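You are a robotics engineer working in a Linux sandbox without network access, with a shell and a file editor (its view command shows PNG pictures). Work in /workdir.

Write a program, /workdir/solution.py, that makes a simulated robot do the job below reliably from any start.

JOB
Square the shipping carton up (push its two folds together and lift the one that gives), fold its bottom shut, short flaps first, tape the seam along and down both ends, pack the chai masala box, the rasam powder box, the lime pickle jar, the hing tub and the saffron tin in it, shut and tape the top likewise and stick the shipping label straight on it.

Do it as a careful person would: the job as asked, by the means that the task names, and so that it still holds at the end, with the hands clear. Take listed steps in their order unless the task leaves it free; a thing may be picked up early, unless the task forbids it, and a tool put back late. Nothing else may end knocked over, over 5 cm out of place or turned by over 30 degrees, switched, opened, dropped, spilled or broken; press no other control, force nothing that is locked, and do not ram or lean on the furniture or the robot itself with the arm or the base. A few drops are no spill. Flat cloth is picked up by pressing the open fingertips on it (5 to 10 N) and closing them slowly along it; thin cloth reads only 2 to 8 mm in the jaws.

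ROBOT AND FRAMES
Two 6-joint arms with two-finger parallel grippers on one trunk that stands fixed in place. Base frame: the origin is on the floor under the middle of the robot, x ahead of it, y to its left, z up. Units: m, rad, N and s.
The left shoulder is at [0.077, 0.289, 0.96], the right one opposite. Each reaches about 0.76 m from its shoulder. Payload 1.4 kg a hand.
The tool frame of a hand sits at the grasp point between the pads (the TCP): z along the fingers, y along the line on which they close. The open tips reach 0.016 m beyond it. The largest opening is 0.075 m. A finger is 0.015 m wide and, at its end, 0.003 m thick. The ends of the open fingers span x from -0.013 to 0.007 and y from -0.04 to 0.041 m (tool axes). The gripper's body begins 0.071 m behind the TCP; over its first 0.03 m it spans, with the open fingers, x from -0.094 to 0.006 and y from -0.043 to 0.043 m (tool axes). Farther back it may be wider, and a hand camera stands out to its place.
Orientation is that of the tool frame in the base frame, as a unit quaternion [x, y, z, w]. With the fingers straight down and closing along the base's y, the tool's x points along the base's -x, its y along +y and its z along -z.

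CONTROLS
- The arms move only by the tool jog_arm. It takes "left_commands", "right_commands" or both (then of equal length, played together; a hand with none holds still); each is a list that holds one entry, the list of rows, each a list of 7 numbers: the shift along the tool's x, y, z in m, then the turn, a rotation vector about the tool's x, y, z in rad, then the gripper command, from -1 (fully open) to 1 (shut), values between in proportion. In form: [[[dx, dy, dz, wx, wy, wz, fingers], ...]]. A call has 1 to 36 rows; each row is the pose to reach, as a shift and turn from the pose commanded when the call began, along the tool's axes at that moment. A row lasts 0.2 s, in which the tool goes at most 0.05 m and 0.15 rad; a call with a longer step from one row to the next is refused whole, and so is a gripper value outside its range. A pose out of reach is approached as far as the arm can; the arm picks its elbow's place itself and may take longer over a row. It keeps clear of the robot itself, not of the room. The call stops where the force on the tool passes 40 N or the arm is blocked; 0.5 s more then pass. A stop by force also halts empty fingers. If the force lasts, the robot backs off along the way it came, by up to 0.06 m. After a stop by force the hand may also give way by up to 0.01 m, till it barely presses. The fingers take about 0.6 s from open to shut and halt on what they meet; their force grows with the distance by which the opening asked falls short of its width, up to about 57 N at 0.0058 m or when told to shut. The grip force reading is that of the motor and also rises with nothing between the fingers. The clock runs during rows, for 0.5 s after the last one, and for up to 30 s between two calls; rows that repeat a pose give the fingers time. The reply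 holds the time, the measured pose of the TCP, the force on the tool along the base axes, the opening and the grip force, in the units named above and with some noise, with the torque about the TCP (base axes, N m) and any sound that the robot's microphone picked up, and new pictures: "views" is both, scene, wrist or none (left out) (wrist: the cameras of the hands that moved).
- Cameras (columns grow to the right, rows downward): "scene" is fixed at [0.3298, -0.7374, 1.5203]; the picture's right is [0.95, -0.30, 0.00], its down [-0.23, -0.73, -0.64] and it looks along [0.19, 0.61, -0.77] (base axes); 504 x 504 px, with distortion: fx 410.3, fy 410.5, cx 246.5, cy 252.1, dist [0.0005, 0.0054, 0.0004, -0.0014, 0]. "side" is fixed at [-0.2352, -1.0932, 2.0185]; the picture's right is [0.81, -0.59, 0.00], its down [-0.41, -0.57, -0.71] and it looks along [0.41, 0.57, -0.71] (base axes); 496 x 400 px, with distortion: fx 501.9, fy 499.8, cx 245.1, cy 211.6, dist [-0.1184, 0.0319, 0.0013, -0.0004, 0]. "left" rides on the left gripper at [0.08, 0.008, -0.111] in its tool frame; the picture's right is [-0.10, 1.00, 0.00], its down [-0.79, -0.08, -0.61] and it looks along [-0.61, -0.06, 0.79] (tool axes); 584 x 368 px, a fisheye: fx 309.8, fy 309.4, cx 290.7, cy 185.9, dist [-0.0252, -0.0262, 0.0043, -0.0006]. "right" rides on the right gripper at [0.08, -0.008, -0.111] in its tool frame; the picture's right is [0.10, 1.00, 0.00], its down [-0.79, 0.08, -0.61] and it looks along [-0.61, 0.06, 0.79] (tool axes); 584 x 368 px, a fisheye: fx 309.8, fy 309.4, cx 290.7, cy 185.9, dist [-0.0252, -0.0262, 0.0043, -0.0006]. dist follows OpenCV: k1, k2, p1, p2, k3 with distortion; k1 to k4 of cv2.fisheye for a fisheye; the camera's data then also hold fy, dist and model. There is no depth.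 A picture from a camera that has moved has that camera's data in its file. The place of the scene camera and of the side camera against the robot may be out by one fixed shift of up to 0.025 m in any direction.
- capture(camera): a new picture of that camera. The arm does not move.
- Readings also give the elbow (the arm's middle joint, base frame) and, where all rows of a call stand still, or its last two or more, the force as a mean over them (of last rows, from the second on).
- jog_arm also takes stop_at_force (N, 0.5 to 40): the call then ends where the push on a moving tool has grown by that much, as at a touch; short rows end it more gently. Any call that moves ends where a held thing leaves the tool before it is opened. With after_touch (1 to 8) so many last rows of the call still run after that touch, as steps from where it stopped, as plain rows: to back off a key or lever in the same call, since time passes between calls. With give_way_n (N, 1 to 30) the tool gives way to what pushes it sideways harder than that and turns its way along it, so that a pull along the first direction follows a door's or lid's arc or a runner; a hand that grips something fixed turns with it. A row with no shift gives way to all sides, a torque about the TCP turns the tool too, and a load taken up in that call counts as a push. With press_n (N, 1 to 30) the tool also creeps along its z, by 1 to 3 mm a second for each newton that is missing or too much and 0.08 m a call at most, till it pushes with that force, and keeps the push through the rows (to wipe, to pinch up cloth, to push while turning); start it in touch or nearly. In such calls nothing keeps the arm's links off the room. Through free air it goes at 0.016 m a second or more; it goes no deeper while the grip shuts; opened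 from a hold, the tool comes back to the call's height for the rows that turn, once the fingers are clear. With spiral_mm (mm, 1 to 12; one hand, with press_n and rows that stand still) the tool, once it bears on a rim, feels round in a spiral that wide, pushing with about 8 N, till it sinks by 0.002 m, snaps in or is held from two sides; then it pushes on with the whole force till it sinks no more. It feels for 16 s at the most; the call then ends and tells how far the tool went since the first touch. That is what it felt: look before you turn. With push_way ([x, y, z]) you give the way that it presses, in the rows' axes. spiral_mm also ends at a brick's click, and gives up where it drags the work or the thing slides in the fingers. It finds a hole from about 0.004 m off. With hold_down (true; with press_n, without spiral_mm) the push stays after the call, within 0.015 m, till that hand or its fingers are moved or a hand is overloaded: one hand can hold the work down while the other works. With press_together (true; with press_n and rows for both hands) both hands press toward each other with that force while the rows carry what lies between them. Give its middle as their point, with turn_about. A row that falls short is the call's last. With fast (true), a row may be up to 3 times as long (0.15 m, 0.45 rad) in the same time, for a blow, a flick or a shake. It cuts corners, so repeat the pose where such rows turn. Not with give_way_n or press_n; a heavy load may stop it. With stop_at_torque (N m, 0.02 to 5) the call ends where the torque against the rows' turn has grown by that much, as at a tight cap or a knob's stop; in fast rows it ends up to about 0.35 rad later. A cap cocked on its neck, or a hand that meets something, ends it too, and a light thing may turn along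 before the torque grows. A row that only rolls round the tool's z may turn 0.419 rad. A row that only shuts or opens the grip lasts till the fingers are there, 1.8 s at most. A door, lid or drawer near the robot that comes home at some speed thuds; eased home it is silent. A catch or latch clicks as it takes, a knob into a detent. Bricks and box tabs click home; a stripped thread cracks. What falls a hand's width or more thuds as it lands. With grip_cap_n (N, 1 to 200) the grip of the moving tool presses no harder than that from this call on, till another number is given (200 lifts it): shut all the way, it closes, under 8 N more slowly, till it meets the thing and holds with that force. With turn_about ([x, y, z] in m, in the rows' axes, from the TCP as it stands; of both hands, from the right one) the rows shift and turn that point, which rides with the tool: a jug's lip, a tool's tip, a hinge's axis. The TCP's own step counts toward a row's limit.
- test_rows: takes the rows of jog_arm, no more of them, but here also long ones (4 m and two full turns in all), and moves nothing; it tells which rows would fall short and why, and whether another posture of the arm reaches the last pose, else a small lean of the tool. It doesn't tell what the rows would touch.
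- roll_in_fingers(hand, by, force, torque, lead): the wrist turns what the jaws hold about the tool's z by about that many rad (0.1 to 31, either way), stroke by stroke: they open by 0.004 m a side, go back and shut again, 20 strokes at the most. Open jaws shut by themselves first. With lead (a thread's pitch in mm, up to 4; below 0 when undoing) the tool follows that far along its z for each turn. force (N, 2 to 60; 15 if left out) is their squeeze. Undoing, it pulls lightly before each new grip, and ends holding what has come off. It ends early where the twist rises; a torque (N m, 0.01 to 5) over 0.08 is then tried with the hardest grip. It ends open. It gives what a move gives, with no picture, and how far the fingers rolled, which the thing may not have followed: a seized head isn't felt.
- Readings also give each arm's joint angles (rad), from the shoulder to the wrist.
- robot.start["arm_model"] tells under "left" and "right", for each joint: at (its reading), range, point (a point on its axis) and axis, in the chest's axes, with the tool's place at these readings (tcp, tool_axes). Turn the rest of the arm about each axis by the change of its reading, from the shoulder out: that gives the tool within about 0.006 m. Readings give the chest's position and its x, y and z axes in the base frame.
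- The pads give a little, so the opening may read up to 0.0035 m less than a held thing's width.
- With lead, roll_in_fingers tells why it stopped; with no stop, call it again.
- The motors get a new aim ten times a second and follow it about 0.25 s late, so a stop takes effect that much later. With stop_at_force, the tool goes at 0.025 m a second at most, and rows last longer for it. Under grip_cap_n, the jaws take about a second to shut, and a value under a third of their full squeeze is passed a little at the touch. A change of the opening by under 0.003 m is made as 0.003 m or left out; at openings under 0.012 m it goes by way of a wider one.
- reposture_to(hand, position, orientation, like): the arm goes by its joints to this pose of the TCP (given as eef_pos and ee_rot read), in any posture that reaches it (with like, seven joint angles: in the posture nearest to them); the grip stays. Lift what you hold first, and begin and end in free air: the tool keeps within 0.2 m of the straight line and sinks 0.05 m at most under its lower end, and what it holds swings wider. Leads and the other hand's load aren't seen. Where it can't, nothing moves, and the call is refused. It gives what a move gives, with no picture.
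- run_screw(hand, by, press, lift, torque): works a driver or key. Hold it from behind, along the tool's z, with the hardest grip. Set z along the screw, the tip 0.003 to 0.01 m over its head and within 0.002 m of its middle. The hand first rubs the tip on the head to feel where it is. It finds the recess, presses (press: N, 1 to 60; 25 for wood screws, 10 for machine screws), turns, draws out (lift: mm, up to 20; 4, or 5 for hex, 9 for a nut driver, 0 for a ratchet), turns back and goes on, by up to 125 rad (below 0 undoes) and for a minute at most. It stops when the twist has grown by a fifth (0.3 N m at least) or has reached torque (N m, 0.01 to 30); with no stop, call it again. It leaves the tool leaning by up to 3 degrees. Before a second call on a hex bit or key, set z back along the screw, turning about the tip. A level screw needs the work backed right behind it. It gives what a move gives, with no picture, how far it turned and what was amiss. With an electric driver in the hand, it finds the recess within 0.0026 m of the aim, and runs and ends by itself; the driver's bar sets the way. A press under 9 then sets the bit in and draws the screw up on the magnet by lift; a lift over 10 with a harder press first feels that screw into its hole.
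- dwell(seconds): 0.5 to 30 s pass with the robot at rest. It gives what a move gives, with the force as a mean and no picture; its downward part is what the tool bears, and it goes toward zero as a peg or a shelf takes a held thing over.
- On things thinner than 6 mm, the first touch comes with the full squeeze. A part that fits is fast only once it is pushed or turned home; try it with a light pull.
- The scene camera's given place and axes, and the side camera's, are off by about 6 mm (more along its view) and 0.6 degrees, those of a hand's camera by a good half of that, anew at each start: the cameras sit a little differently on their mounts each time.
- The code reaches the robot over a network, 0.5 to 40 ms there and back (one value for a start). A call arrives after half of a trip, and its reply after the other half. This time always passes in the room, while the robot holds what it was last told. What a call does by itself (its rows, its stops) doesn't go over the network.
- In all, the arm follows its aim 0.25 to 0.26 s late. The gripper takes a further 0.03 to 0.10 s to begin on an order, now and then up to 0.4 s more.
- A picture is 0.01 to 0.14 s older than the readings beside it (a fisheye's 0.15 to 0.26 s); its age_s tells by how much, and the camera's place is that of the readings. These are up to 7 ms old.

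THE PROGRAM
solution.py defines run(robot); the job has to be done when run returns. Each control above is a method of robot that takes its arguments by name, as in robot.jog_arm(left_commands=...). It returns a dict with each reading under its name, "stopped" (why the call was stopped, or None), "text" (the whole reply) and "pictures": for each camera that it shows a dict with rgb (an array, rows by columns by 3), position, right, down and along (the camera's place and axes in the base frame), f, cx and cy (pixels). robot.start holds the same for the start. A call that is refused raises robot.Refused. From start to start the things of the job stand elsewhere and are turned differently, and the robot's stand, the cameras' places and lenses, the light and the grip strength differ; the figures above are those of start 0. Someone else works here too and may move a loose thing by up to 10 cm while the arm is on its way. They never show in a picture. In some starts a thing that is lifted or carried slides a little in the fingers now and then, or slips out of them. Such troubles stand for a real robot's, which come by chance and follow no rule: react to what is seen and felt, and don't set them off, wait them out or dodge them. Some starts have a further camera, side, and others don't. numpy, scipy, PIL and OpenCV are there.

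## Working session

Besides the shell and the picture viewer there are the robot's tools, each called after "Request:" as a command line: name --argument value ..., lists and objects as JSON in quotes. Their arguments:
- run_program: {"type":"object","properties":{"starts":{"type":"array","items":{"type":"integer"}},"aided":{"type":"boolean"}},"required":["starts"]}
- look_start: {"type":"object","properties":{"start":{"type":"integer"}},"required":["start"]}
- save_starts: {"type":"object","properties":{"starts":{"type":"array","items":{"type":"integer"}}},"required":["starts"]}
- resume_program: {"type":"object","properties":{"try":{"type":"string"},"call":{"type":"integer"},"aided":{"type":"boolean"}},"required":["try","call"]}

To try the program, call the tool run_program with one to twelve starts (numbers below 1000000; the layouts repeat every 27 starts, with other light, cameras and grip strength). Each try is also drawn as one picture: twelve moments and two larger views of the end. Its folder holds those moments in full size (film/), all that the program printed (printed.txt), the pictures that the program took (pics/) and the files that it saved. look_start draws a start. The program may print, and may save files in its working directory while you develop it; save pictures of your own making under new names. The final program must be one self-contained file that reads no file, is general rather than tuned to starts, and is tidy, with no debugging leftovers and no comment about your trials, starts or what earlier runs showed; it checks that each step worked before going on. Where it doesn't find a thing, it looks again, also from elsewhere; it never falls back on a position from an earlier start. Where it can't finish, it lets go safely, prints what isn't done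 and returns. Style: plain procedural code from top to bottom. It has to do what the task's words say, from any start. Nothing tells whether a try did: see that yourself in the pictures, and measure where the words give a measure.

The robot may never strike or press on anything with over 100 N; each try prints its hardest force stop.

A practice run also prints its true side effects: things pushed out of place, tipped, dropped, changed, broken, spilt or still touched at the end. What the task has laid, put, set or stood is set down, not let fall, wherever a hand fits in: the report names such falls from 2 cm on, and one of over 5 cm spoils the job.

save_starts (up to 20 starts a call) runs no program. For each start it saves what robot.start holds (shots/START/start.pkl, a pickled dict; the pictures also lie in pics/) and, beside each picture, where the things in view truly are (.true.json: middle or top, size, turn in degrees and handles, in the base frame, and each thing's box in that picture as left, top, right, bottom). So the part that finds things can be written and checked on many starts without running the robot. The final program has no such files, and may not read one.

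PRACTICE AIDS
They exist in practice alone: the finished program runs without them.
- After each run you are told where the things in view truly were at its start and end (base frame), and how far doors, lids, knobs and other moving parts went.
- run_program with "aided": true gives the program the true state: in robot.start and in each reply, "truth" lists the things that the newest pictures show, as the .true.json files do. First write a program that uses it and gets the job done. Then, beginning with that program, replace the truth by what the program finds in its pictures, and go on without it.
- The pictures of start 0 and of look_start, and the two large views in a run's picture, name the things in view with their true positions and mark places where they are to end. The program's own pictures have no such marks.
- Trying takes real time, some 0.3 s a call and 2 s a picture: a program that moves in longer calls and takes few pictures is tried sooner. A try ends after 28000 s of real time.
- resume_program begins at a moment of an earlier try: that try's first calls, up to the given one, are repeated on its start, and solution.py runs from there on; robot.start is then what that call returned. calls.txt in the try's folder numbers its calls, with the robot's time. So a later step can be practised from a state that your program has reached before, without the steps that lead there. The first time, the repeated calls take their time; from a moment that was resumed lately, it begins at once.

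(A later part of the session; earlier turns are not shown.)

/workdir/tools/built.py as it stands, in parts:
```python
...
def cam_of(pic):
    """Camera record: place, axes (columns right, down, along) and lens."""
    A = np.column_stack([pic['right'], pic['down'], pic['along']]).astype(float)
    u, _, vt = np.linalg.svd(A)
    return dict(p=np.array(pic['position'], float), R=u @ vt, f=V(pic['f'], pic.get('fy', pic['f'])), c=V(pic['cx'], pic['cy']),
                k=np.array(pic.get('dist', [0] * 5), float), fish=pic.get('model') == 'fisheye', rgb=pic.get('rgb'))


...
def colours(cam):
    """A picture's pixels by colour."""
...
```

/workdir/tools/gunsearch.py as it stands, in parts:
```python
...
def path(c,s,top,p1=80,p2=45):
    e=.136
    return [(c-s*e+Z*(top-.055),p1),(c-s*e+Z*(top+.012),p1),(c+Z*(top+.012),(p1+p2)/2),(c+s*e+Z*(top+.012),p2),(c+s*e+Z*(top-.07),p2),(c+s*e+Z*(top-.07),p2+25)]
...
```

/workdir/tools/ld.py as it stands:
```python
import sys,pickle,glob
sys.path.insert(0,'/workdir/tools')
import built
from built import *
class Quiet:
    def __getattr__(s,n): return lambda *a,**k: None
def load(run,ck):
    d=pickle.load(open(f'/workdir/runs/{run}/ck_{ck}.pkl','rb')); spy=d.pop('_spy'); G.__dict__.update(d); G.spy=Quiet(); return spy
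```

```bash
cd /workdir; tail -5 runs/104_start64/calls.txt; for r in 104_start43 100_start7 104_start39 104_start51; do echo $r; grep -n "thud" runs/$r/log.txt | cut -c1-160; done; sed -n '232,238p' runs/104_start43/calls.txt; grep -B8 -A3 "thud" runs/100_start7/log.txt | cut -c1-200; grep -h "held thing left" runs/09[3-9]*/log.txt runs/10*/log.txt | cut -c1-100 | sort | uniq -c | sort -rn | head -40; ls runs | tail -40 | tr '\n' ' '
```

```text
594 1017.3 s jog_arm
595 1019.6 s jog_arm
596 1022.8 s jog_arm
597 1024.4 s jog_arm
598 1025.5 s jog_arm
104_start43
105:[236 438s]    >> heard: thud | stopped in row 25 (right hand): the held thing left the tool; the commanded pose is now the measured one [0.2, -0.7, 0.0] [0.
100_start7
116:[187 338s]    >> heard: thud | stopped in row 2 (right hand): the held thing left the tool; the commanded pose is now the measured one [0.2, -0.3, 3.4] [0.2
104_start39
104_start51
232 431.4 s jog_arm
233 431.5 s capture
234 431.5 s capture
235 431.6 s capture
236 438.1 s jog_arm
237 438.9 s reposture_to
238 440.0 s jog_arm
[168 302s]    box [ 0.442 -0.132] 4 1.00/0.97 err [-6.  0.] 1 | frontB=80
[168 302s] == ckpt 4 call 168 16:46:41 cpu 11
[168 302s] == 4 taping the bottom
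[175 314s]    gun at hover [-0.002 -0.001  0.014] 0.9869 0.8636
[175 314s]      err gun [-8.  1.] 0 tilt 0
[179 319s]    gripped gun 0.0218 51.2
[184 331s]      gun tack true-model vuz [-4.  2. -5.] tilt 85 91 roller [   5. -100.   54.]
[185 334s]      gun tack pressed true-model vuz [-3.  2. -4.] tilt 85 91 roller [  3. -72.  16.]
[187 338s]    >> heard: thud | stopped in row 2 (right hand): the held thing left the tool; the commanded pose is now the measured one [0.2, -0.3, 3.4] [0.2, -0.3, 0.3]
[197 352s]    found gun [ 0.6581 -0.489   1.3746] 0.97 0.84
[197 352s]    !! eased right 20 [ 0.667 -0.544  0.836]
[203 361s]    gun at hover [-0.    -0.001  0.004] 0.9855 0.6336
      1 [651 1101s]    >> stopped (right hand): the held thing left the tool; the commanded pose is now the 
      1 [650 1100s]    >> stopped in row 5 (right hand): the held thing left the tool; the commanded pose is
      1 [548 954s]    >> stopped in row 1 (right hand): the held thing left the tool; the commanded pose is 
      1 [53 86s]    >> stopped in row 6 (left hand): the held thing left the tool; the commanded pose is now
      1 [236 438s]    >> heard: thud | stopped in row 25 (right hand): the held thing left the tool; the com
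      1 [187 338s]    >> heard: thud | stopped in row 2 (right hand): the held thing left the tool; the comm
      1 [185 287s]    >> stopped in row 6 (right hand): the held thing left the tool; the commanded pose is 
      1 [182 280s]    >> stopped in row 6 (right hand): the held thing left the tool; the commanded pose is 
      1 [135 221s]    >> stopped in row 6 (right hand): the held thing left the tool; the commanded pose is 
      1 [135 208s]    >> stopped in row 6 (right hand): the held thing left the tool; the commanded pose is 
      1 [135 202s]    >> stopped in row 6 (right hand): the held thing left the tool; the commanded pose is 
      1 [121 186s]    >> stopped in row 6 (right hand): the held thing left the tool; the commanded pose is 
      1 [119 194s]    >> stopped in row 6 (right hand): the held thing left the tool; the commanded pose is 
      1 [118 198s]    >> stopped in row 6 (right hand): the held thing left the tool; the commanded pose is 
      1 [113 188s]    >> stopped in row 6 (right hand): the held thing left the tool; the commanded pose is 
      1 [113 186s]    >> stopped in row 6 (right hand): the held thing left the tool; the commanded pose is 
      1 [106 172s]    >> stopped in row 6 (right hand): the held thing left the tool; the commanded pose is 
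      1 [105 174s]    >> stopped in row 6 (right hand): the held thing left the tool; the commanded pose is 
      1 [103 167s]    >> stopped in row 6 (right hand): the held thing left the tool; the commanded pose is 
094_start0 094_start1 094_start10 094_start12 095_start10 096_start10 097_start10 098_start0 098_start1 098_start12 098_start2 098_start3 098_start37 098_start7 098_start9 099_start1 100_start0 100_start1 100_start12 100_start2 100_start3 100_start5 100_start7 100_start9 101_start0 101_start1 101_start19 101_start3 102_start11 102_start19 102_start7 102_start9 103_start11 103_start19 103_start23 103_start7 104_start39 104_start43 104_start51 104_start64 
```

View /workdir/runs/104_start64/film.png

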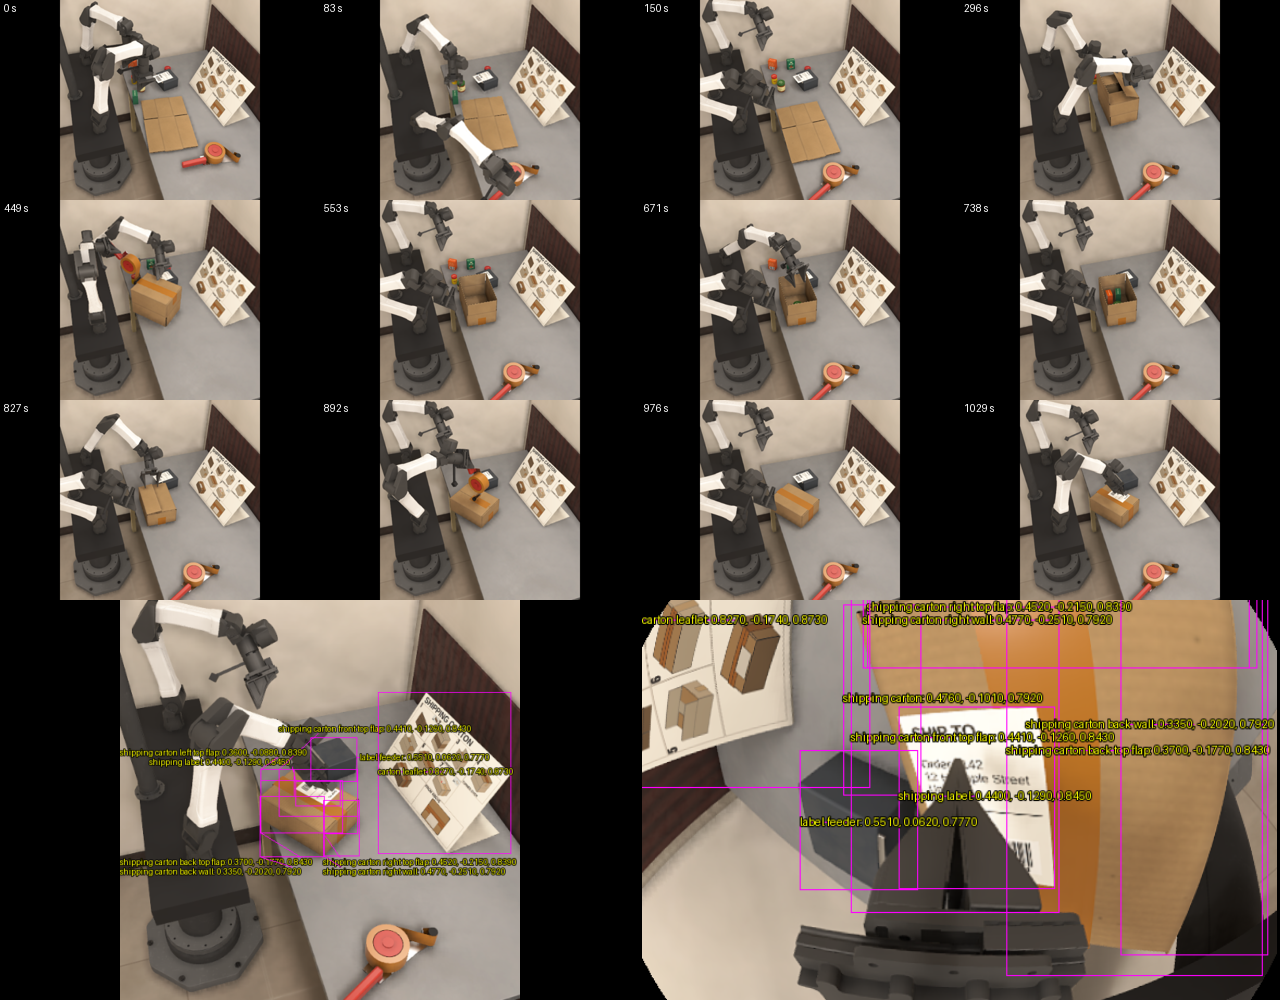

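```bash
cd /workdir; for r in 39 43 51 64; do echo "## $r"; sed -n '/== 6 packing/,/put lime/p' runs/104_start$r/log.txt | grep -E 'err [a-z]|gripped|put|~' | cut -c1-110; done; echo; for d in runs/103* runs/104*; do echo "## $d"; grep -E 'gun top|gun leg true|snap|laid' $d/log.txt | sed -E 's/ +/ /g; s/true-model vuz//; s/^\[[0-9]+ [0-9]+s\]//; s/tilt [0-9]+ [0-9]+//; s/\+{6,}/+/g' | tr '\n' ';' | sed 's/laid/\n   laid/g' | cut -c1-700; echo; done | sed 's/roller//g; s/gun //g; s/>> heard: //g'
```

```text
## 39
[301 555s]      ~  [0.519, -0.122, 0.792] yaw -92
[306 557s]      err saffron tin [  4. -10.]  tilt 0
[311 564s]    gripped saffron tin 0.0435 0.046
[320 580s]    put saffron tin 0.0435 [ 1. -1.  2.] 0
[322 585s]      err saffron tin [  2. -11.]  tilt 0
[331 595s]      err hing tub [ 5. -2.]  tilt 0
[334 600s]    gripped hing tub 0.039 0.04
[341 616s]    put hing tub 0.039 [ 0. -2.  2.] 0
[343 621s]      err hing tub [-1.  3.]  tilt 0
[352 629s]      err lime pickle jar [-0. -1.]  tilt 0
[357 636s]    gripped lime pickle jar 0.0511 0.052
[364 649s]    put lime pickle jar 0.0511 [  9. -13.  25.] 22
## 43
[307 572s]      ~  [0.511, -0.125, 0.792] yaw -95
[310 572s]      err saffron tin [ 6. -7.]  tilt 0
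[315 579s]    gripped saffron tin 0.0445 0.046
[324 595s]    put saffron tin 0.0445 [ 1. -1.  1.] 0
[326 599s]      err saffron tin [-0. -8.]  tilt 0
[335 607s]      err hing tub [ 0. -3.]  tilt 0
[340 615s]    gripped hing tub 0.0393 0.04
[347 630s]    put hing tub 0.0393 [ 1. -2.  1.] 0
[349 634s]      err hing tub [0. 5.]  tilt 0
[357 643s]      err lime pickle jar [ 2. -4.]  tilt 0
[360 648s]    gripped lime pickle jar 0.0512 0.052
[368 662s]    put lime pickle jar 0.0512 [ 0.  1. -1.] 0
## 51
[309 546s]      ~  [0.516, -0.125, 0.792] yaw -95
[324 563s]      err saffron tin [ 10. -14.]  tilt 0
[328 569s]    gripped saffron tin 0.0428 0.046
[337 586s]    put saffron tin 0.0428 [ 1. -0.  0.] 0
[339 591s]      err saffron tin [  1. -17.]  tilt 0
[346 597s]      err hing tub [ 7. -2.]  tilt 0
[351 603s]    gripped hing tub 0.0386 0.04
[360 620s]    put hing tub 0.0385 [ 1. -1.  3.] 0
[361 621s]      ~  [0.516, -0.125, 0.793] yaw -95
[362 624s]      err hing tub [-4. -8.]  tilt 0
[369 634s]      err lime pickle jar [ 4. -3.]  tilt 0
[374 640s]    gripped lime pickle jar 0.0512 0.052
[380 655s]      ~  [0.516, -0.125, 0.792] yaw -95
[381 656s]    put lime pickle jar 0.0512 [ 10. -14.  32.] 29
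## 64
[300 558s]      ~  [0.509, -0.155, 0.792] yaw -93
[324 583s]    gripped saffron tin 0.0448 0.046
[333 599s]    put saffron tin 0.0448 [ 3. -2.  3.] 0
[335 603s]      err saffron tin [-1. -3.]  tilt 0
[342 609s]      err hing tub [11. -6.]  tilt 0
[347 616s]    gripped hing tub 0.0389 0.04
[356 632s]    put hing tub 0.0389 [ 2. -2.  2.] 0
[358 637s]      err hing tub [-0. -3.]  tilt 0
[367 644s]      err lime pickle jar [ 3. -2.]  tilt 0
[371 650s]    gripped lime pickle jar 0.0512 0.052
[380 666s]    put lime pickle jar 0.0512 [-1.  2. -3.] 0

## runs/103_start11
 snap; snap; leg  [-2. -3. -2.]   [ -1. -127. -39.]; leg  [-2. -4. -2.]   [ -9. -125. -18.]; top  [ 0. 1. -1.]   [ -10. -102. 15.]; top  [ 1. 0. -0.]   [ -9. -30. 14.]; top  [ 1. 2. -2.]   [-8. 38. 15.]; leg  [-1. 6. -8.]   [ -3. 122. -6.]; leg  [-0. 6. -8.]   [ -5. 122. -37.]; snap; 
   laid True -++++ +- +; snap; leg  [-1. -6. -2.]   [ -3. -125. -44.]; leg  [-2. -6. -3.]   [ -4. -122. -15.]; top  [ 0. -2. -1.]   [ -3. -101. 14.]; top  [ 1. -1. -1.]   [ -4. -30. 13.]; top  [-1. -1. -3.]   [-2. 38. 14.]; leg  [-2. 4. -8.]   [ 1. 129. -6.]; leg  [-2. 4. -8.]   [ -0. 129. -37.]; snap, rip; snap; 
   laid True ++ + +;

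## runs/103_start19
 snap; snap; leg  [-2. -4. -1.]   [ -2. -130. -40.]; leg  [-2. -4. -3.]   [ -9. -126. -15.]; top  [-0. 0. -0.]   [ -11. -100. 14.]; top  [-0. 1. 0.]   [-10. -30. 14.]; top  [-1. 1. -1.]   [-7. 39. 14.]; leg  [-2. 5. -6.]   [ 0. 130. -7.]; leg  [-1. 4. -7.]   [ -5. 125. -38.]; snap; 
   laid True -+- +; snap; leg  [-1. -4. -2.]   [ -3. -129. -45.]; leg  [-2. -4. -2.]   [ -5. -128. -14.]; top  [ 1. 0. -0.]   [ -5. -102. 13.]; top  [-0. -1. 0.]   [ -5. -31. 13.]; top  [-1. -1. -2.]   [-3. 38. 14.]; leg  [-2. 3. -7.]   [ -3. 128. -9.]; leg  [-2. 3. -7.]   [ -3. 128. -41.]; snap; 
   laid True + +;

## runs/103_start23
 snap; leg  [ 0. -4. -4.]   [ -2. -127. -45.]; leg  [ 0. -5. -5.]   [ -7. -126. -11.]; top  [ 2. 1. -2.]   [ -9. -101. 16.]; top  [ 2. -1. -2.]   [-10. -31. 15.]; top  [ 2. -1. -2.]   [-8. 39. 15.]; leg  [ 3. 4. -7.]   [ -1. 132. -8.]; leg  [ 3. 2. -7.]   [ -6. 124. -39.]; snap; 
   laid True +- +; snap; leg  [-1. -4. -2.]   [ -3. -127. -42.]; leg  [-1. -4. -3.]   [ -5. -128. -15.]; top  [ 2. -1. -0.]   [ -4. -101. 13.]; top  [ 2. -1. 0.]   [ -4. -32. 13.]; top  [ 0. -2. -1.]   [-3. 38. 13.]; leg  [ 2. 3. -5.]   [ -1. 131. -11.]; leg  [ 2. 2. -5.]   [ -1. 132. -44.]; snap; 
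   laid True + +;

## runs/103_start7
 snap; rip, snap; snap; snap; leg  [ 2. -2. -2.]   [ -2. -127. -39.]; leg  [ 1. -3. -2.]   [ -9. -124. -17.]; top  [ 4. 4. -2.]   [ -9. -99. 16.]; top  [ 4. 3. -2.]   [-10. -29. 16.]; top  [ 3. 3. -5.]   [-6. 42. 18.]; leg  [ 2. 7. -12.]   [ -1. 126. -0.]; leg  [ 1. 7. -12.]   [ -5. 122. -40.]; snap; 
   laid True -+- +; snap; leg  [-1. -1. 1.]   [ -2. -129. -43.]; leg  [-0. -2. 0.]   [ -5. -128. -15.]; top  [ 2. 3. -0.]   [ -6. -99. 12.]; top  [1. 2. 0.]   [ -3. -28. 13.]; top  [ 1. 3. -3.]   [ 1. 41. 14.]; leg  [-1. 7. -8.]   [ -3. 125. -8.]; leg  [-1. 7. -8.]   [ -3. 124. -39.]; snap, rip; snap; 
   laid True + +;

## runs/104_start39
 snap; leg  [-3. -6. -2.]   [ -4. -126. -42.]; leg  [-3. -7. -3.]   [ -7. -124. -16.]; top  [-1. -3. -1.]   [ -9. -101. 15.]; top  [-1. -4. 0.]   [-12. -31. 14.]; top  [-3. -2. -0.]   [-8. 39. 13.]; leg  [-3. 2. -4.]   [ -5. 127. -8.]; leg  [-2. 2. -4.]   [ -1. 127. -42.]; snap; 
   laid True -+- +; snap; leg  [-2. -6. -4.]   [ 1. -127. -40.]; leg  [-2. -7. -5.]   [ -5. -125. -14.]; top  [ 1. -3. -1.]   [ -3. -100. 14.]; top  [-0. -4. -1.]   [ -6. -29. 13.]; top  [-2. -5. -1.]   [-5. 38. 13.]; snap, rip; leg  [-2. -0. -4.]   [ -3. 132. -15.]; leg  [-1. 1. -3.]   [ -0. 132. -41.]; snap; 
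   laid True +----+ +---+++; snap; leg  [-1. -5. -3.]   [ -3. -128. -45.]; leg  [-2. -6. -3.]   [ -5. -126. -14.]; top  [ 1. -2. -0.]   [ 0. -100. 13.]; top  [-0. -4. -1.]   [ 2. -30. 12.]; top  [-2. -4. -1.]   [ 3. 38. 13.]; leg  [-2. 1. -3.]   [ -1. 132. -12.]; leg  [-1. 0. -2.]   [ -0. 132. -42.]; snap; 
   laid True + +;

## runs/104_start43
 snap; leg  [-0. -6. -1.]   [ -1. -127. -42.]; leg  [-0. -7. -1.]   [ -8. -125. -17.]; top  [ 2. -2. 1.]   [-12. -99. 13.]; top  [ 1. -3. 2.]   [ -9. -32. 12.]; top  [ 2. -3. 1.]   [-7. 39. 12.]; leg  [ 4. 2. -5.]   [ -5. 124. -12.]; leg  [ 3. 3. -4.]   [ -2. 123. -41.]; snap; 
   laid True +- +; snap; leg  [-1. -8. 1.]   [ -1. -125. -39.]; leg  [-1. -8. 0.]   [ -5. -124. -13.]; top  [ 1. -3. 2.]   [ -9. -98. 10.]; top  [ 2. -4. 2.]   [ -3. -28. 9.]; top  [ 0. -4. 1.]   [-2. 42. 10.]; leg  [ 3. 4. -1.]   [ -6. 128. -12.]; leg  [ 3. 4. -0.]   [ 1. 128. -42.]; snap; 
   laid True + +;

## runs/104_start51
 snap; leg  [ 0. -3. -3.]   [ -1. -129. -42.]; leg  [ 1. -4. -2.]   [ -10. -123. -17.]; top  [ 3. 1. -2.]   [ -9. -102. 16.]; top  [ 4. 1. -2.]   [ -9. -30. 16.]; top  [ 3. 1. -3.]   [-7. 42. 17.]; leg  [ 1. 6. -10.]   [ -2. 130. -7.]; leg  [ 1. 5. -9.]   [ -7. 124. -38.]; snap; 
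   laid True +- +; snap; leg  [-0. -5. -1.]   [ -5. -128. -44.]; leg  [-1. -6. -1.]   [ -4. -126. -13.]; top  [ 1. -1. 1.]   [ -5. -100. 12.]; top  [ 1. -0. 0.]   [ -4. -31. 12.]; top  [-0. -0. -2.]   [-1. 41. 13.]; leg  [ 0. 4. -5.]   [ -2. 127. -9.]; leg  [ 0. 4. -5.]   [ -2. 127. -39.]; snap; 
   laid True + +;

## runs/104_start64
 snap; leg  [ 0. -2. -2.]   [ -1. -129. -38.]; leg  [ 0. -2. -1.]   [ -7. -127. -14.]; top  [2. 2. 0.]   [ -9. -101. 14.]; top  [2. 1. 0.]   [-10. -30. 13.]; top  [ 0. 1. -2.]   [-6. 40. 15.]; leg  [ 1. 6. -5.]   [ -5. 122. -8.]; leg  [ 1. 6. -4.]   [ -1. 122. -38.]; snap; 
   laid True -+ +- +; snap; leg  [-0. -4. -1.]   [ -6. -127. -46.]; leg  [-1. -4. -2.]   [ -5. -126. -14.]; top  [1. 1. 0.]   [ -5. -100. 13.]; top  [ 1. -0. -1.]   [ -4. -30. 13.]; top  [-1. -0. -2.]   [ 0. 39. 14.]; leg  [ 2. 6. -3.]   [ -6. 128. -11.]; leg  [ 2. 5. -2.]   [ 0. 128. -43.]; snap; 
   laid True + + +;
```

```bash
cd /workdir; grep -n "def placed" -B1 -A5 src/*.py; grep -n "def snap" -A16 src/*.py; grep -n "def dwell" -A6 src/*.py; grep -n "G.robot\." src/*.py | grep -v harness; cat src/fold.py
```

```text
src/vision.py-33-
src/vision.py:34:def placed(x, P):
src/vision.py-35-    """Points of a thing that stands on the table at x = (x, y, turn)."""
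src/vision.py-36-    return V(x[0], x[1], TABLE) + np.asarray(P) @ rot(Z, x[2]).T
src/vision.py-37-
src/vision.py-38-
src/vision.py-39-def learn_cast(cam):
src/vision.py:8:def snap(name):
src/vision.py-9-    """A new picture, with the balls of the white arm links (18) and of what the right hand holds, which hide things."""
src/vision.py-10-    G.r = {**G.r, **G.robot.capture(camera=name)}
src/vision.py-11-    arms = {h: np.column_stack(whole(h, joints(h))) for h in HANDS}
src/vision.py-12-    return dict(view(name), arms=np.vstack([arms['left'][-9:], arms['right'][-9:], arms['right'][-12 - len(G.held['right']):-12]]))
src/vision.py-13-
src/vision.py-14-
src/vision.py-15-def unhidden(cam):
src/vision.py-16-    """One where a picture is not covered by the arms, else zero."""
src/vision.py-17-    mask = np.ones(cam['rgb'].shape[:2], np.float32)
src/vision.py-18-    for ball in cam.get('arms', ()):
src/vision.py-19-        ray = ball[:3] - cam['p']
src/vision.py-20-        if ray @ cam['R'][:, 2] > ball[3] + 0.03:
src/vision.py-21-            rim = drum(0, 0, ball[3] * 1.1, 0, 0) @ frame(ray, cam['R'][:, 1]).T
src/vision.py-22-            cv2.fillConvexPoly(mask, cv2.convexHull(np.clip(project(cam, ball[:3] + rim), -3e3, 3e3).astype(np.int32)), 0)
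src/vision.py-23-    return mask
src/vision.py-24-
src/motion.py:116:        G.r = G.robot.reposture_to(hand=h, position=p.tolist(), orientation=Rot.from_matrix(R).as_quat().tolist(), like=G.r[h + '_joint angles'])
src/motion.py:118:    except G.robot.Refused:
src/motion.py:213:        G.r = G.robot.jog_arm(**args, **kw)
src/vision.py:10:    G.r = {**G.r, **G.robot.capture(camera=name)}
from erect import *

# The edge of the hand's body that is farthest from the fingers' axis, in the tool's frame.
BAR = V(-0.104, 0, -0.063)


def spot(box, v, u, z):
    """A point by the middle of a carton's rim: v across, u along it to the left, z up."""
    return box[0] + rot(Z, box[1]) @ V(v, u, z)


def flap_pose(box, name, tilt, off, bend, ahead=0.0, grip=1.0, down=0.0, skew=0.0, deep=0.055):
    """Fingers astride an upper flap, off from its middle toward the hand; the flap is bent inward, and the hand by some degrees more."""
    hinge, n, _ = sides(*box, skew)[name]
    axis = np.cross(n, Z)
    way = axis * np.sign(axis @ rot(Z, box[1]) @ (X if name in HANDS else -Y))
    R = rot(axis, deg(bend + ahead)) @ lean(math.degrees(math.atan2(way[1], way[0])), tilt)
    return (*tip(hinge - way * off + rot(axis, deg(bend)) @ Z * deep, R), grip, -Z * down)


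def pinch_flap(h, name, tilt, off, ahead=0.0, wide=-0.6, free=()):
    """Takes an upper flap between the fingers; returns the carton's place."""
    for _ in range(3):
        box, bend = (G.box.c, G.box.psi), G.box.flaps[name]

        def at(share, grip, **kw):
            return flap_pose(box, name, tilt, off, bend, ahead * share, grip, skew=G.box.skew, **kw)
        travel({h: at(1, wide, deep=0.115)}, grip=wide)
        go({h: [at(1, wide), at(0.7, 0.2), at(0.3, 0.7), at(0, 1.0), at(0, 1.0)]}, step=0.012, turn=0.08)
        if G.r[h + '_grasp_force'] < 30:
            fingers(h, 0.7)
            fingers(h, 1.0)
        log('   pinch', name, G.r[h + '_width'], G.r[h + '_grasp_force'], (lag(h) * 1000).round())  # dev
        if pinched(h) and G.r[h + '_width'] < 0.006:
            return box
        go({h: [at(0, wide), at(1, wide, deep=0.115)]}, step=0.015)
        see_box(h, free=(*free, name))
    raise Trouble(f'the {name} flap could not be taken')


def crease_short():
    """Bends the short flaps of the loose tube one by one; held down by them, it is pulled square and to its place."""
    for name, ahead, tilt in (('right', 0, 28), ('left', 15, 30)):
        c, _ = pinch_flap('right', name, tilt, 0.0, ahead, -1.0, ('skew',))
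        box, skew = (V(*G.work, c[2]), 0.0), G.box.skew

        def at(bend, ahead, share, **kw):
            return flap_pose(box, name, tilt, 0.0, bend, ahead, skew=skew * share, **kw)
        go({'right': [at(0, 0, 1, down=-1), at(0, 0, 1, down=3), at(5, 10, 0.8, down=5), at(20, 14, 0.4, down=6), at(35, 14, 0, down=6), at(45, 14, 0, down=6),
                      at(25, 0, 0, down=1), at(22, 0, 0, grip=0.0), at(22, 0, 0, grip=0.0, deep=0.125)]}, step=0.01, turn=0.08)
        set_box(c=box[0], psi=0.0, skew=0.0, **{name: 25})
        see_box(*HANDS, free=('skew', name))


def straighten():
    """Bends short flaps that lean into the open carton back upright."""
    for name, ahead in (('right', 0), ('left', 15)):
        for more in (0, 8):
            bend = G.box.flaps[name]
            if bend > 12:
                box = pinch_flap('right', name, 30, 0.0, ahead, -1.0)

                def at(bend, **kw):
                    return flap_pose(box, name, 30, 0.0, bend, **kw)
                go({'right': [at(bend, down=3), at(0, down=5), at(-0.8 * bend - more, down=5), at(0, down=1), at(0, grip=0.0), at(0, grip=0.0, deep=0.125)]}, step=0.01, turn=0.08)
                set_box(**{name: 0})
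                see_box(*HANDS, free=HANDS)


def short_pose(h, box, bend, torque=0.0, gap=0.0):
    """Shut fingertips that push a short flap inward."""
    A, s, a = rot(Z, box[1]), SIDE[h], deg(bend)
    n, up = V(0, s * math.cos(a), math.sin(a)), V(0, -s * math.sin(a), math.cos(a))
    R = A @ (lean(-90, 52) @ rot(X, deg(-8)) if h == 'left' else rot(Y, deg(-4)) @ lean(90, 42, 180))
    return (*tip(spot(box, *(V(0.007, s * LONG / 2, -CARD) + up * 0.057 + n * (0.006 + gap))), R), 1.0, -A @ n * torque / 0.057)


def bar_pose(box, up, u, v, tilt, down=0.0, back=2):
    """The right hand upside down, so that the edge of its body bears on flaps like a bar; at a tilt of 41 the fingertips are as low."""
    R = rot(Z, box[1]) @ rot(Y, deg(-back)) @ lean(90, tilt, 180)
    return spot(box, v, u, up) - R @ BAR, R, 1.0, -Z * down


def fold_short():
    """Folds both short flaps at once; in the end the right hand lies across them."""
    box, first = (G.box.c, G.box.psi), min(G.box.flaps[h] for h in HANDS)

    def at(*a, **kw):
        return {h: short_pose(h, box, *a, **kw) for h in HANDS}

    def bar(up, u, down=0.0):
        return bar_pose(box, up, u, -0.022, 42, down, 5)
    torque = 0.25 if first < 15 else 0.15
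    travel(at(first, gap=0.04), grip=1.0)
    together([at(first), at(first + 7, torque * 0.6), at(first + 17, torque), at(first + 30, torque), *(at(bend, 0.16) for bend in (60, 75, 90, 100) if bend > first + 30)], step=0.012)
    log('   short', *((lag(h) * 1000).round() for h in HANDS))  # dev
    go({'right': [at(80, 0.05)['right'], at(60)['right'], at(45, gap=0.02)['right'], bar(0.085, -0.19), bar(0.072, -0.08)]}, step=0.02)
    G.point['right'] = BAR
    settle('right')
    go({'right': [bar(0.047, -0.077), bar(0.025, -0.069, 1.5), bar(0.005, -0.064, 2.5), bar(-0.007, -0.063, 3)]}, step=0.008)
    log('   bar', (lag('right') * 1000).round())  # dev
    G.point['right'] = (BAR + Z * 0.016) / 2
    together([{'left': e['left'], 'right': bar(-0.007, -0.063, down)} for e, down in ((at(92, 0.1), 3.5), (at(80), 4.5), (at(60, gap=0.02), 4.5))], step=0.012)
    log('   bridge', (lag('right') * 1000).round())  # dev
    set_box(left=90, right=90)
    see_box('left')


def hold_pose(box, up, down=0.0, v=0.0):
    """The left hand's open fingertips, one on each long flap."""
    return (*tip(spot(box, v, 0.085, up), rot(Z, box[1]) @ lean(-90, 54)), -1.0, -Z * down)


def leave_flap():
    p, R = aim('left')
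    go({'left': [(p, R, 0.65, 0 * Z), (p, R), (p, R), (p + rot(Z, G.box.psi) @ V(0, 0.06, 0.012), R)]}, step=0.012)


def fold_far():
    """Bends the far flap over the short ones, which it then keeps down, and lets the right hand press it flat."""
    held = box = pinch_flap('left', 'far', 70, 0.09)

    def far(bend, ahead, down):
        return flap_pose(held, 'far', 70, 0.09, bend, ahead, down=down)

    def bar(up, v, down=0.0):
        return bar_pose(box, up, -0.085, v, 54, down)
    go({'left': [far(0, 0, 4), far(5, 6, 6), far(20, 8, 6), far(40, 5, 5)]}, step=0.01, turn=0.08)
    log('   far 40', (lag('left') * 1000).round())  # dev
    go({'right': [bar_pose(box, 0.03, -0.063, -0.022, 42, 0, 5), bar_pose(box, 0.085, -0.075, -0.022, 46, 0, 5)]}, step=0.012)
    G.point['right'] = BAR
    go({'left': [far(55, 2, 4), far(64, 0, 4)], 'right': [bar(0.085, 0), bar(0.07, 0.05)]}, step=0.01, turn=0.08)
    set_box(far=64)
    box = see_box(close=('right',))
    go({'right': [bar(0.055, 0.061)]}, step=0.012)
    settle('right')
    go({'right': [bar(0.035, 0.061, 1), bar(0.028, 0.06, 3)]}, step=0.012)
    leave_flap()
    go({'right': [bar(0.012, 0.057, 5), bar(0.002, 0.056, 7), bar(0.002, 0.056, 10), bar(0.002, 0.056, 13)]}, step=0.008)
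    log('   far shut', (lag('right') * 1000).round())  # dev
    set_box(far=90)
    see_box('left', close=('right',))


def fold_near():
    """Creases the near flap and sweeps it flat; in the end the left hand holds both long flaps down."""
    box = pinch_flap('left', 'near', 78, 0.09)

    def near(bend, ahead, down):
        return flap_pose(box, 'near', 78, 0.09, bend, ahead, down=down)

    def sweeping(bend, down):
        return hold_pose(box, 0.003 + 0.055 * math.cos(deg(bend)), down, 0.055 * math.sin(deg(bend)) - 0.05)
    go({'left': [near(5, 6, 3), near(20, 8, 4), near(50, 5, 4), near(64, 0, 4), near(40, 0, 0)]}, step=0.01, turn=0.08)
    leave_flap()
    set_box(near=35)
    travel({'left': hold_pose(box, 0.11, 0, -0.042)}, grip=-1.0)
    go({'left': [sweeping(*e) for e in ((10, 0), (30, 0), (45, 1), (60, 2), (75, 3), (90, 4), (90, 8), (90, 12))]}, step=0.01)
    log('   held', (lag('left') * 1000).round())  # dev
    p, R = aim('right')
    go({'right': [(p, R, 1.0, -Z * 5), (p + Z * 0.01, R, 1.0, 0 * Z), (p + Z * 0.08, R)]}, step=0.012)
    unload('right')
    set_box(near=90)
    see_box('right')
    if lag('left')[2] > 0.008:
        raise Trouble('the long flaps are not down')
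```

```bash
cd /workdir; for r in 39 43 51 64; do echo "## $r"; grep -E 'saffron|hing' runs/104_start$r/log.txt | grep -vE 'slot' | cut -c1-110;  done | head -90; ls runs/104_start51/pics | grep left.png | awk -F_ '$1>310 && $1<380' | tr '\n' ' ';  ls runs/104_start39/pics | grep left.png | awk -F_ '$1>300 && $1<360' | tr '\n' ' '; ls runs/104_start64/pics | grep left.png | awk -F_ '$1>320 && $1<380' | tr '\n' ' '
```

```text
## 39
[27 52s]    found hing tub [0.3432 0.1138 0.    ] 0.99 0.83
[27 52s]      err hing tub [ 2. -1.]  tilt 0
[27 52s]    found saffron tin [0.6007 0.3139 0.    ] 0.99 0.8
[27 52s]      err saffron tin [ 4. -2.]  tilt 0
[49 80s]    in the way ['hing tub']
[53 84s]    found hing tub [0.3473 0.1138 0.    ] 0.99 0.82
[53 84s]      err hing tub [ 6. -1.]  tilt 0
[58 90s]    gripped hing tub 0.0391 0.04
[63 99s]    put hing tub 0.0391 [ 1. -1.  2.] 0
[65 101s]      err hing tub [ 2. -1.]  tilt 0
[113 188s]    >> stopped in row 6 (right hand): the held thing left the tool; the commanded pose is now the me
[306 557s]    found saffron tin [0.6004 0.3058 0.    ] 0.99 0.63
[306 557s]      err saffron tin [  4. -10.]  tilt 0
[311 564s]    gripped saffron tin 0.0435 0.046
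[320 580s]    put saffron tin 0.0435 [ 1. -1.  2.] 0
[322 585s]      err saffron tin [  2. -11.]  tilt 0
[331 595s]    found hing tub [0.5392 0.2177 0.8803] 0.99 0.92
[331 595s]      err hing tub [ 5. -2.]  tilt 0
[334 600s]    gripped hing tub 0.039 0.04
[341 616s]    put hing tub 0.039 [ 0. -2.  2.] 0
[343 621s]      err hing tub [-1.  3.]  tilt 0
[548 954s]    >> stopped in row 1 (right hand): the held thing left the tool; the commanded pose is now the me
## 43
[27 53s]    found hing tub [0.3603 0.1883 0.    ] 0.98 0.75
[27 53s]      err hing tub [ 2. -3.]  tilt 0
[27 53s]    found saffron tin [0.414 0.115 0.   ] 0.98 0.92
[27 53s]      err saffron tin [ 2. -3.]  tilt 0
[236 438s]    >> heard: thud | stopped in row 25 (right hand): the held thing left the tool; the commanded pos
[310 572s]    found saffron tin [0.4183 0.1115 0.    ] 1 0.72
[310 572s]      err saffron tin [ 6. -7.]  tilt 0
[315 579s]    gripped saffron tin 0.0445 0.046
[324 595s]    put saffron tin 0.0445 [ 1. -1.  1.] 0
[326 599s]      err saffron tin [-0. -8.]  tilt 0
[335 607s]    found hing tub [0.3584 0.1881 0.    ] 1 0.81
[335 607s]      err hing tub [ 0. -3.]  tilt 0
[340 615s]    gripped hing tub 0.0393 0.04
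[347 630s]    put hing tub 0.0393 [ 1. -2.  1.] 0
[349 634s]      err hing tub [0. 5.]  tilt 0
## 51
[27 52s]    found hing tub [0.508  0.0202 0.    ] 0.98 0.73
[27 52s]      err hing tub [-1. -2.]  tilt 0
[27 52s]    found saffron tin [0.3837 0.0986 0.    ] 0.98 0.93
[27 52s]      err saffron tin [ 1. -1.]  tilt 0
[43 74s]    in the way ['hing tub']
[49 78s]    found hing tub [0.5082 0.019  0.    ] 0.99 0.82
[49 78s]      err hing tub [-0. -3.]  tilt 0
[53 84s]    gripped hing tub 0.0391 0.04
[60 94s]    put hing tub 0.0391 [2. 0. 4.] 0
[62 96s]      err hing tub [ 3. -2.]  tilt 0
[79 120s]    in the way ['saffron tin']
[85 125s]    found saffron tin [0.3817 0.0987 0.    ] 1 0.81
[85 125s]      err saffron tin [-1. -1.]  tilt 0
[90 132s]    gripped saffron tin 0.0449 0.046
[96 138s]    put saffron tin 0.0449 [ 2. -1.  2.] 0
[98 140s]      err saffron tin [-5.  1.]  tilt 0
[121 186s]    >> stopped in row 6 (right hand): the held thing left the tool; the commanded pose is now the me
[312 546s]    found saffron tin [ 0.3755  0.102  -0.2891] 0.99 0.57
[320 558s]    found saffron tin [0.361  0.1153 0.    ] 0.99 0.94
[324 563s]    found saffron tin [0.3697 0.104  0.    ] 1 0.64
[324 563s]      err saffron tin [ 10. -14.]  tilt 0
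[328 569s]    gripped saffron tin 0.0428 0.046
[337 586s]    put saffron tin 0.0428 [ 1. -0.  0.] 0
[339 591s]      err saffron tin [  1. -17.]  tilt 0
[346 597s]    found hing tub [0.4593 0.2995 0.5236] 0.99 0.86
[346 597s]      err hing tub [ 7. -2.]  tilt 0
[351 603s]    gripped hing tub 0.0386 0.04
[360 620s]    put hing tub 0.0385 [ 1. -1.  3.] 0
[362 624s]      err hing tub [-4. -8.]  tilt 0
## 64
[27 53s]    found hing tub [0.3431 0.1374 0.    ] 0.99 0.79
[27 53s]      err hing tub [ 6. -3.]  tilt 0
[27 53s]    found saffron tin [0.5991 0.1855 0.    ] 0.97 0.71
[27 53s]      err saffron tin [ 5. -5.]  tilt 0
[118 198s]    >> stopped in row 6 (right hand): the held thing left the tool; the commanded pose is now the me
[305 560s]    found saffron tin [0.5953 0.1935 0.    ] 0.98 0.39
[313 572s]    found saffron tin [0.5986 0.1852 0.    ] 0.97 0.73
[319 576s]    found saffron tin [0.5954 0.191  0.    ] 0.98 0.38
[324 583s]    gripped saffron tin 0.0448 0.046
[333 599s]    put saffron tin 0.0448 [ 3. -2.  3.] 0
[335 603s]      err saffron tin [-1. -3.]  tilt 0
[342 609s]    found hing tub [0.3483 0.1341 0.    ] 0.99 0.88
[342 609s]      err hing tub [11. -6.]  tilt 0
[347 616s]    gripped hing tub 0.0389 0.04
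[356 632s]    put hing tub 0.0389 [ 2. -2.  2.] 0
[358 637s]      err hing tub [-0. -3.]  tilt 0
314_left.png 328_left.png 338_left.png 343_left.png 347_left.png 349_left.png 351_left.png 355_left.png 377_left.png 305_left.png 319_left.png 329_left.png 336_left.png 321_left.png 330_left.png 337_left.png 341_left.png 343_left.png 345_left.png 351_left.png 374_left.png 
```

```bash
cd /workdir; cat > /tmp/t3.py <<'E'
import sys,cv2; sys.path.insert(0,'/workdir/tools')
from ld import *
ims=[]
for run,n in (('104_start51',343),('104_start51',355),('104_start39',329),('104_start64',351),('104_start64',374),('104_start51',377)):
    load(run,6)
    im=cv2.imread(f'/workdir/runs/{run}/pics/{n}_left.png')
    if im is None: continue
    import json; j=json.load(open(f'/workdir/runs/{run}/pics/{n}_left.json'))
    cam=cam_of(dict(j.get('camera',j),rgb=im[...,::-1].copy())); cam['name']='left'
    C=colours(cam); o=im.copy()
    o[C['drab']]=(120,120,120); o[C['red']]=(0,0,255); o[C['yellow']]=(0,255,255)
    ims.append(np.hstack([im,o]))
cv2.imwrite('/workdir/v/a.png',np.vstack([np.hstack(ims[i:i+1]) for i in range(len(ims))][:4]))
E
head -c 500 runs/104_start51/pics/343_left.json; python3 /tmp/t3.py
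```

```text
{"position": [0.2584, 0.2358, 0.8276], "right": [0.7746, 0.6257, 0.0917], "down": [-0.0341, -0.1035, 0.9941], "along": [0.6314, -0.7731, -0.0589], "f": 309.8, "cx": 290.7, "cy": 185.9, "fy": 309.4, "dist": [-0.0252, -0.0262, 0.0043, -0.0006], "model": "fisheye", "age_s": 0.207}
```

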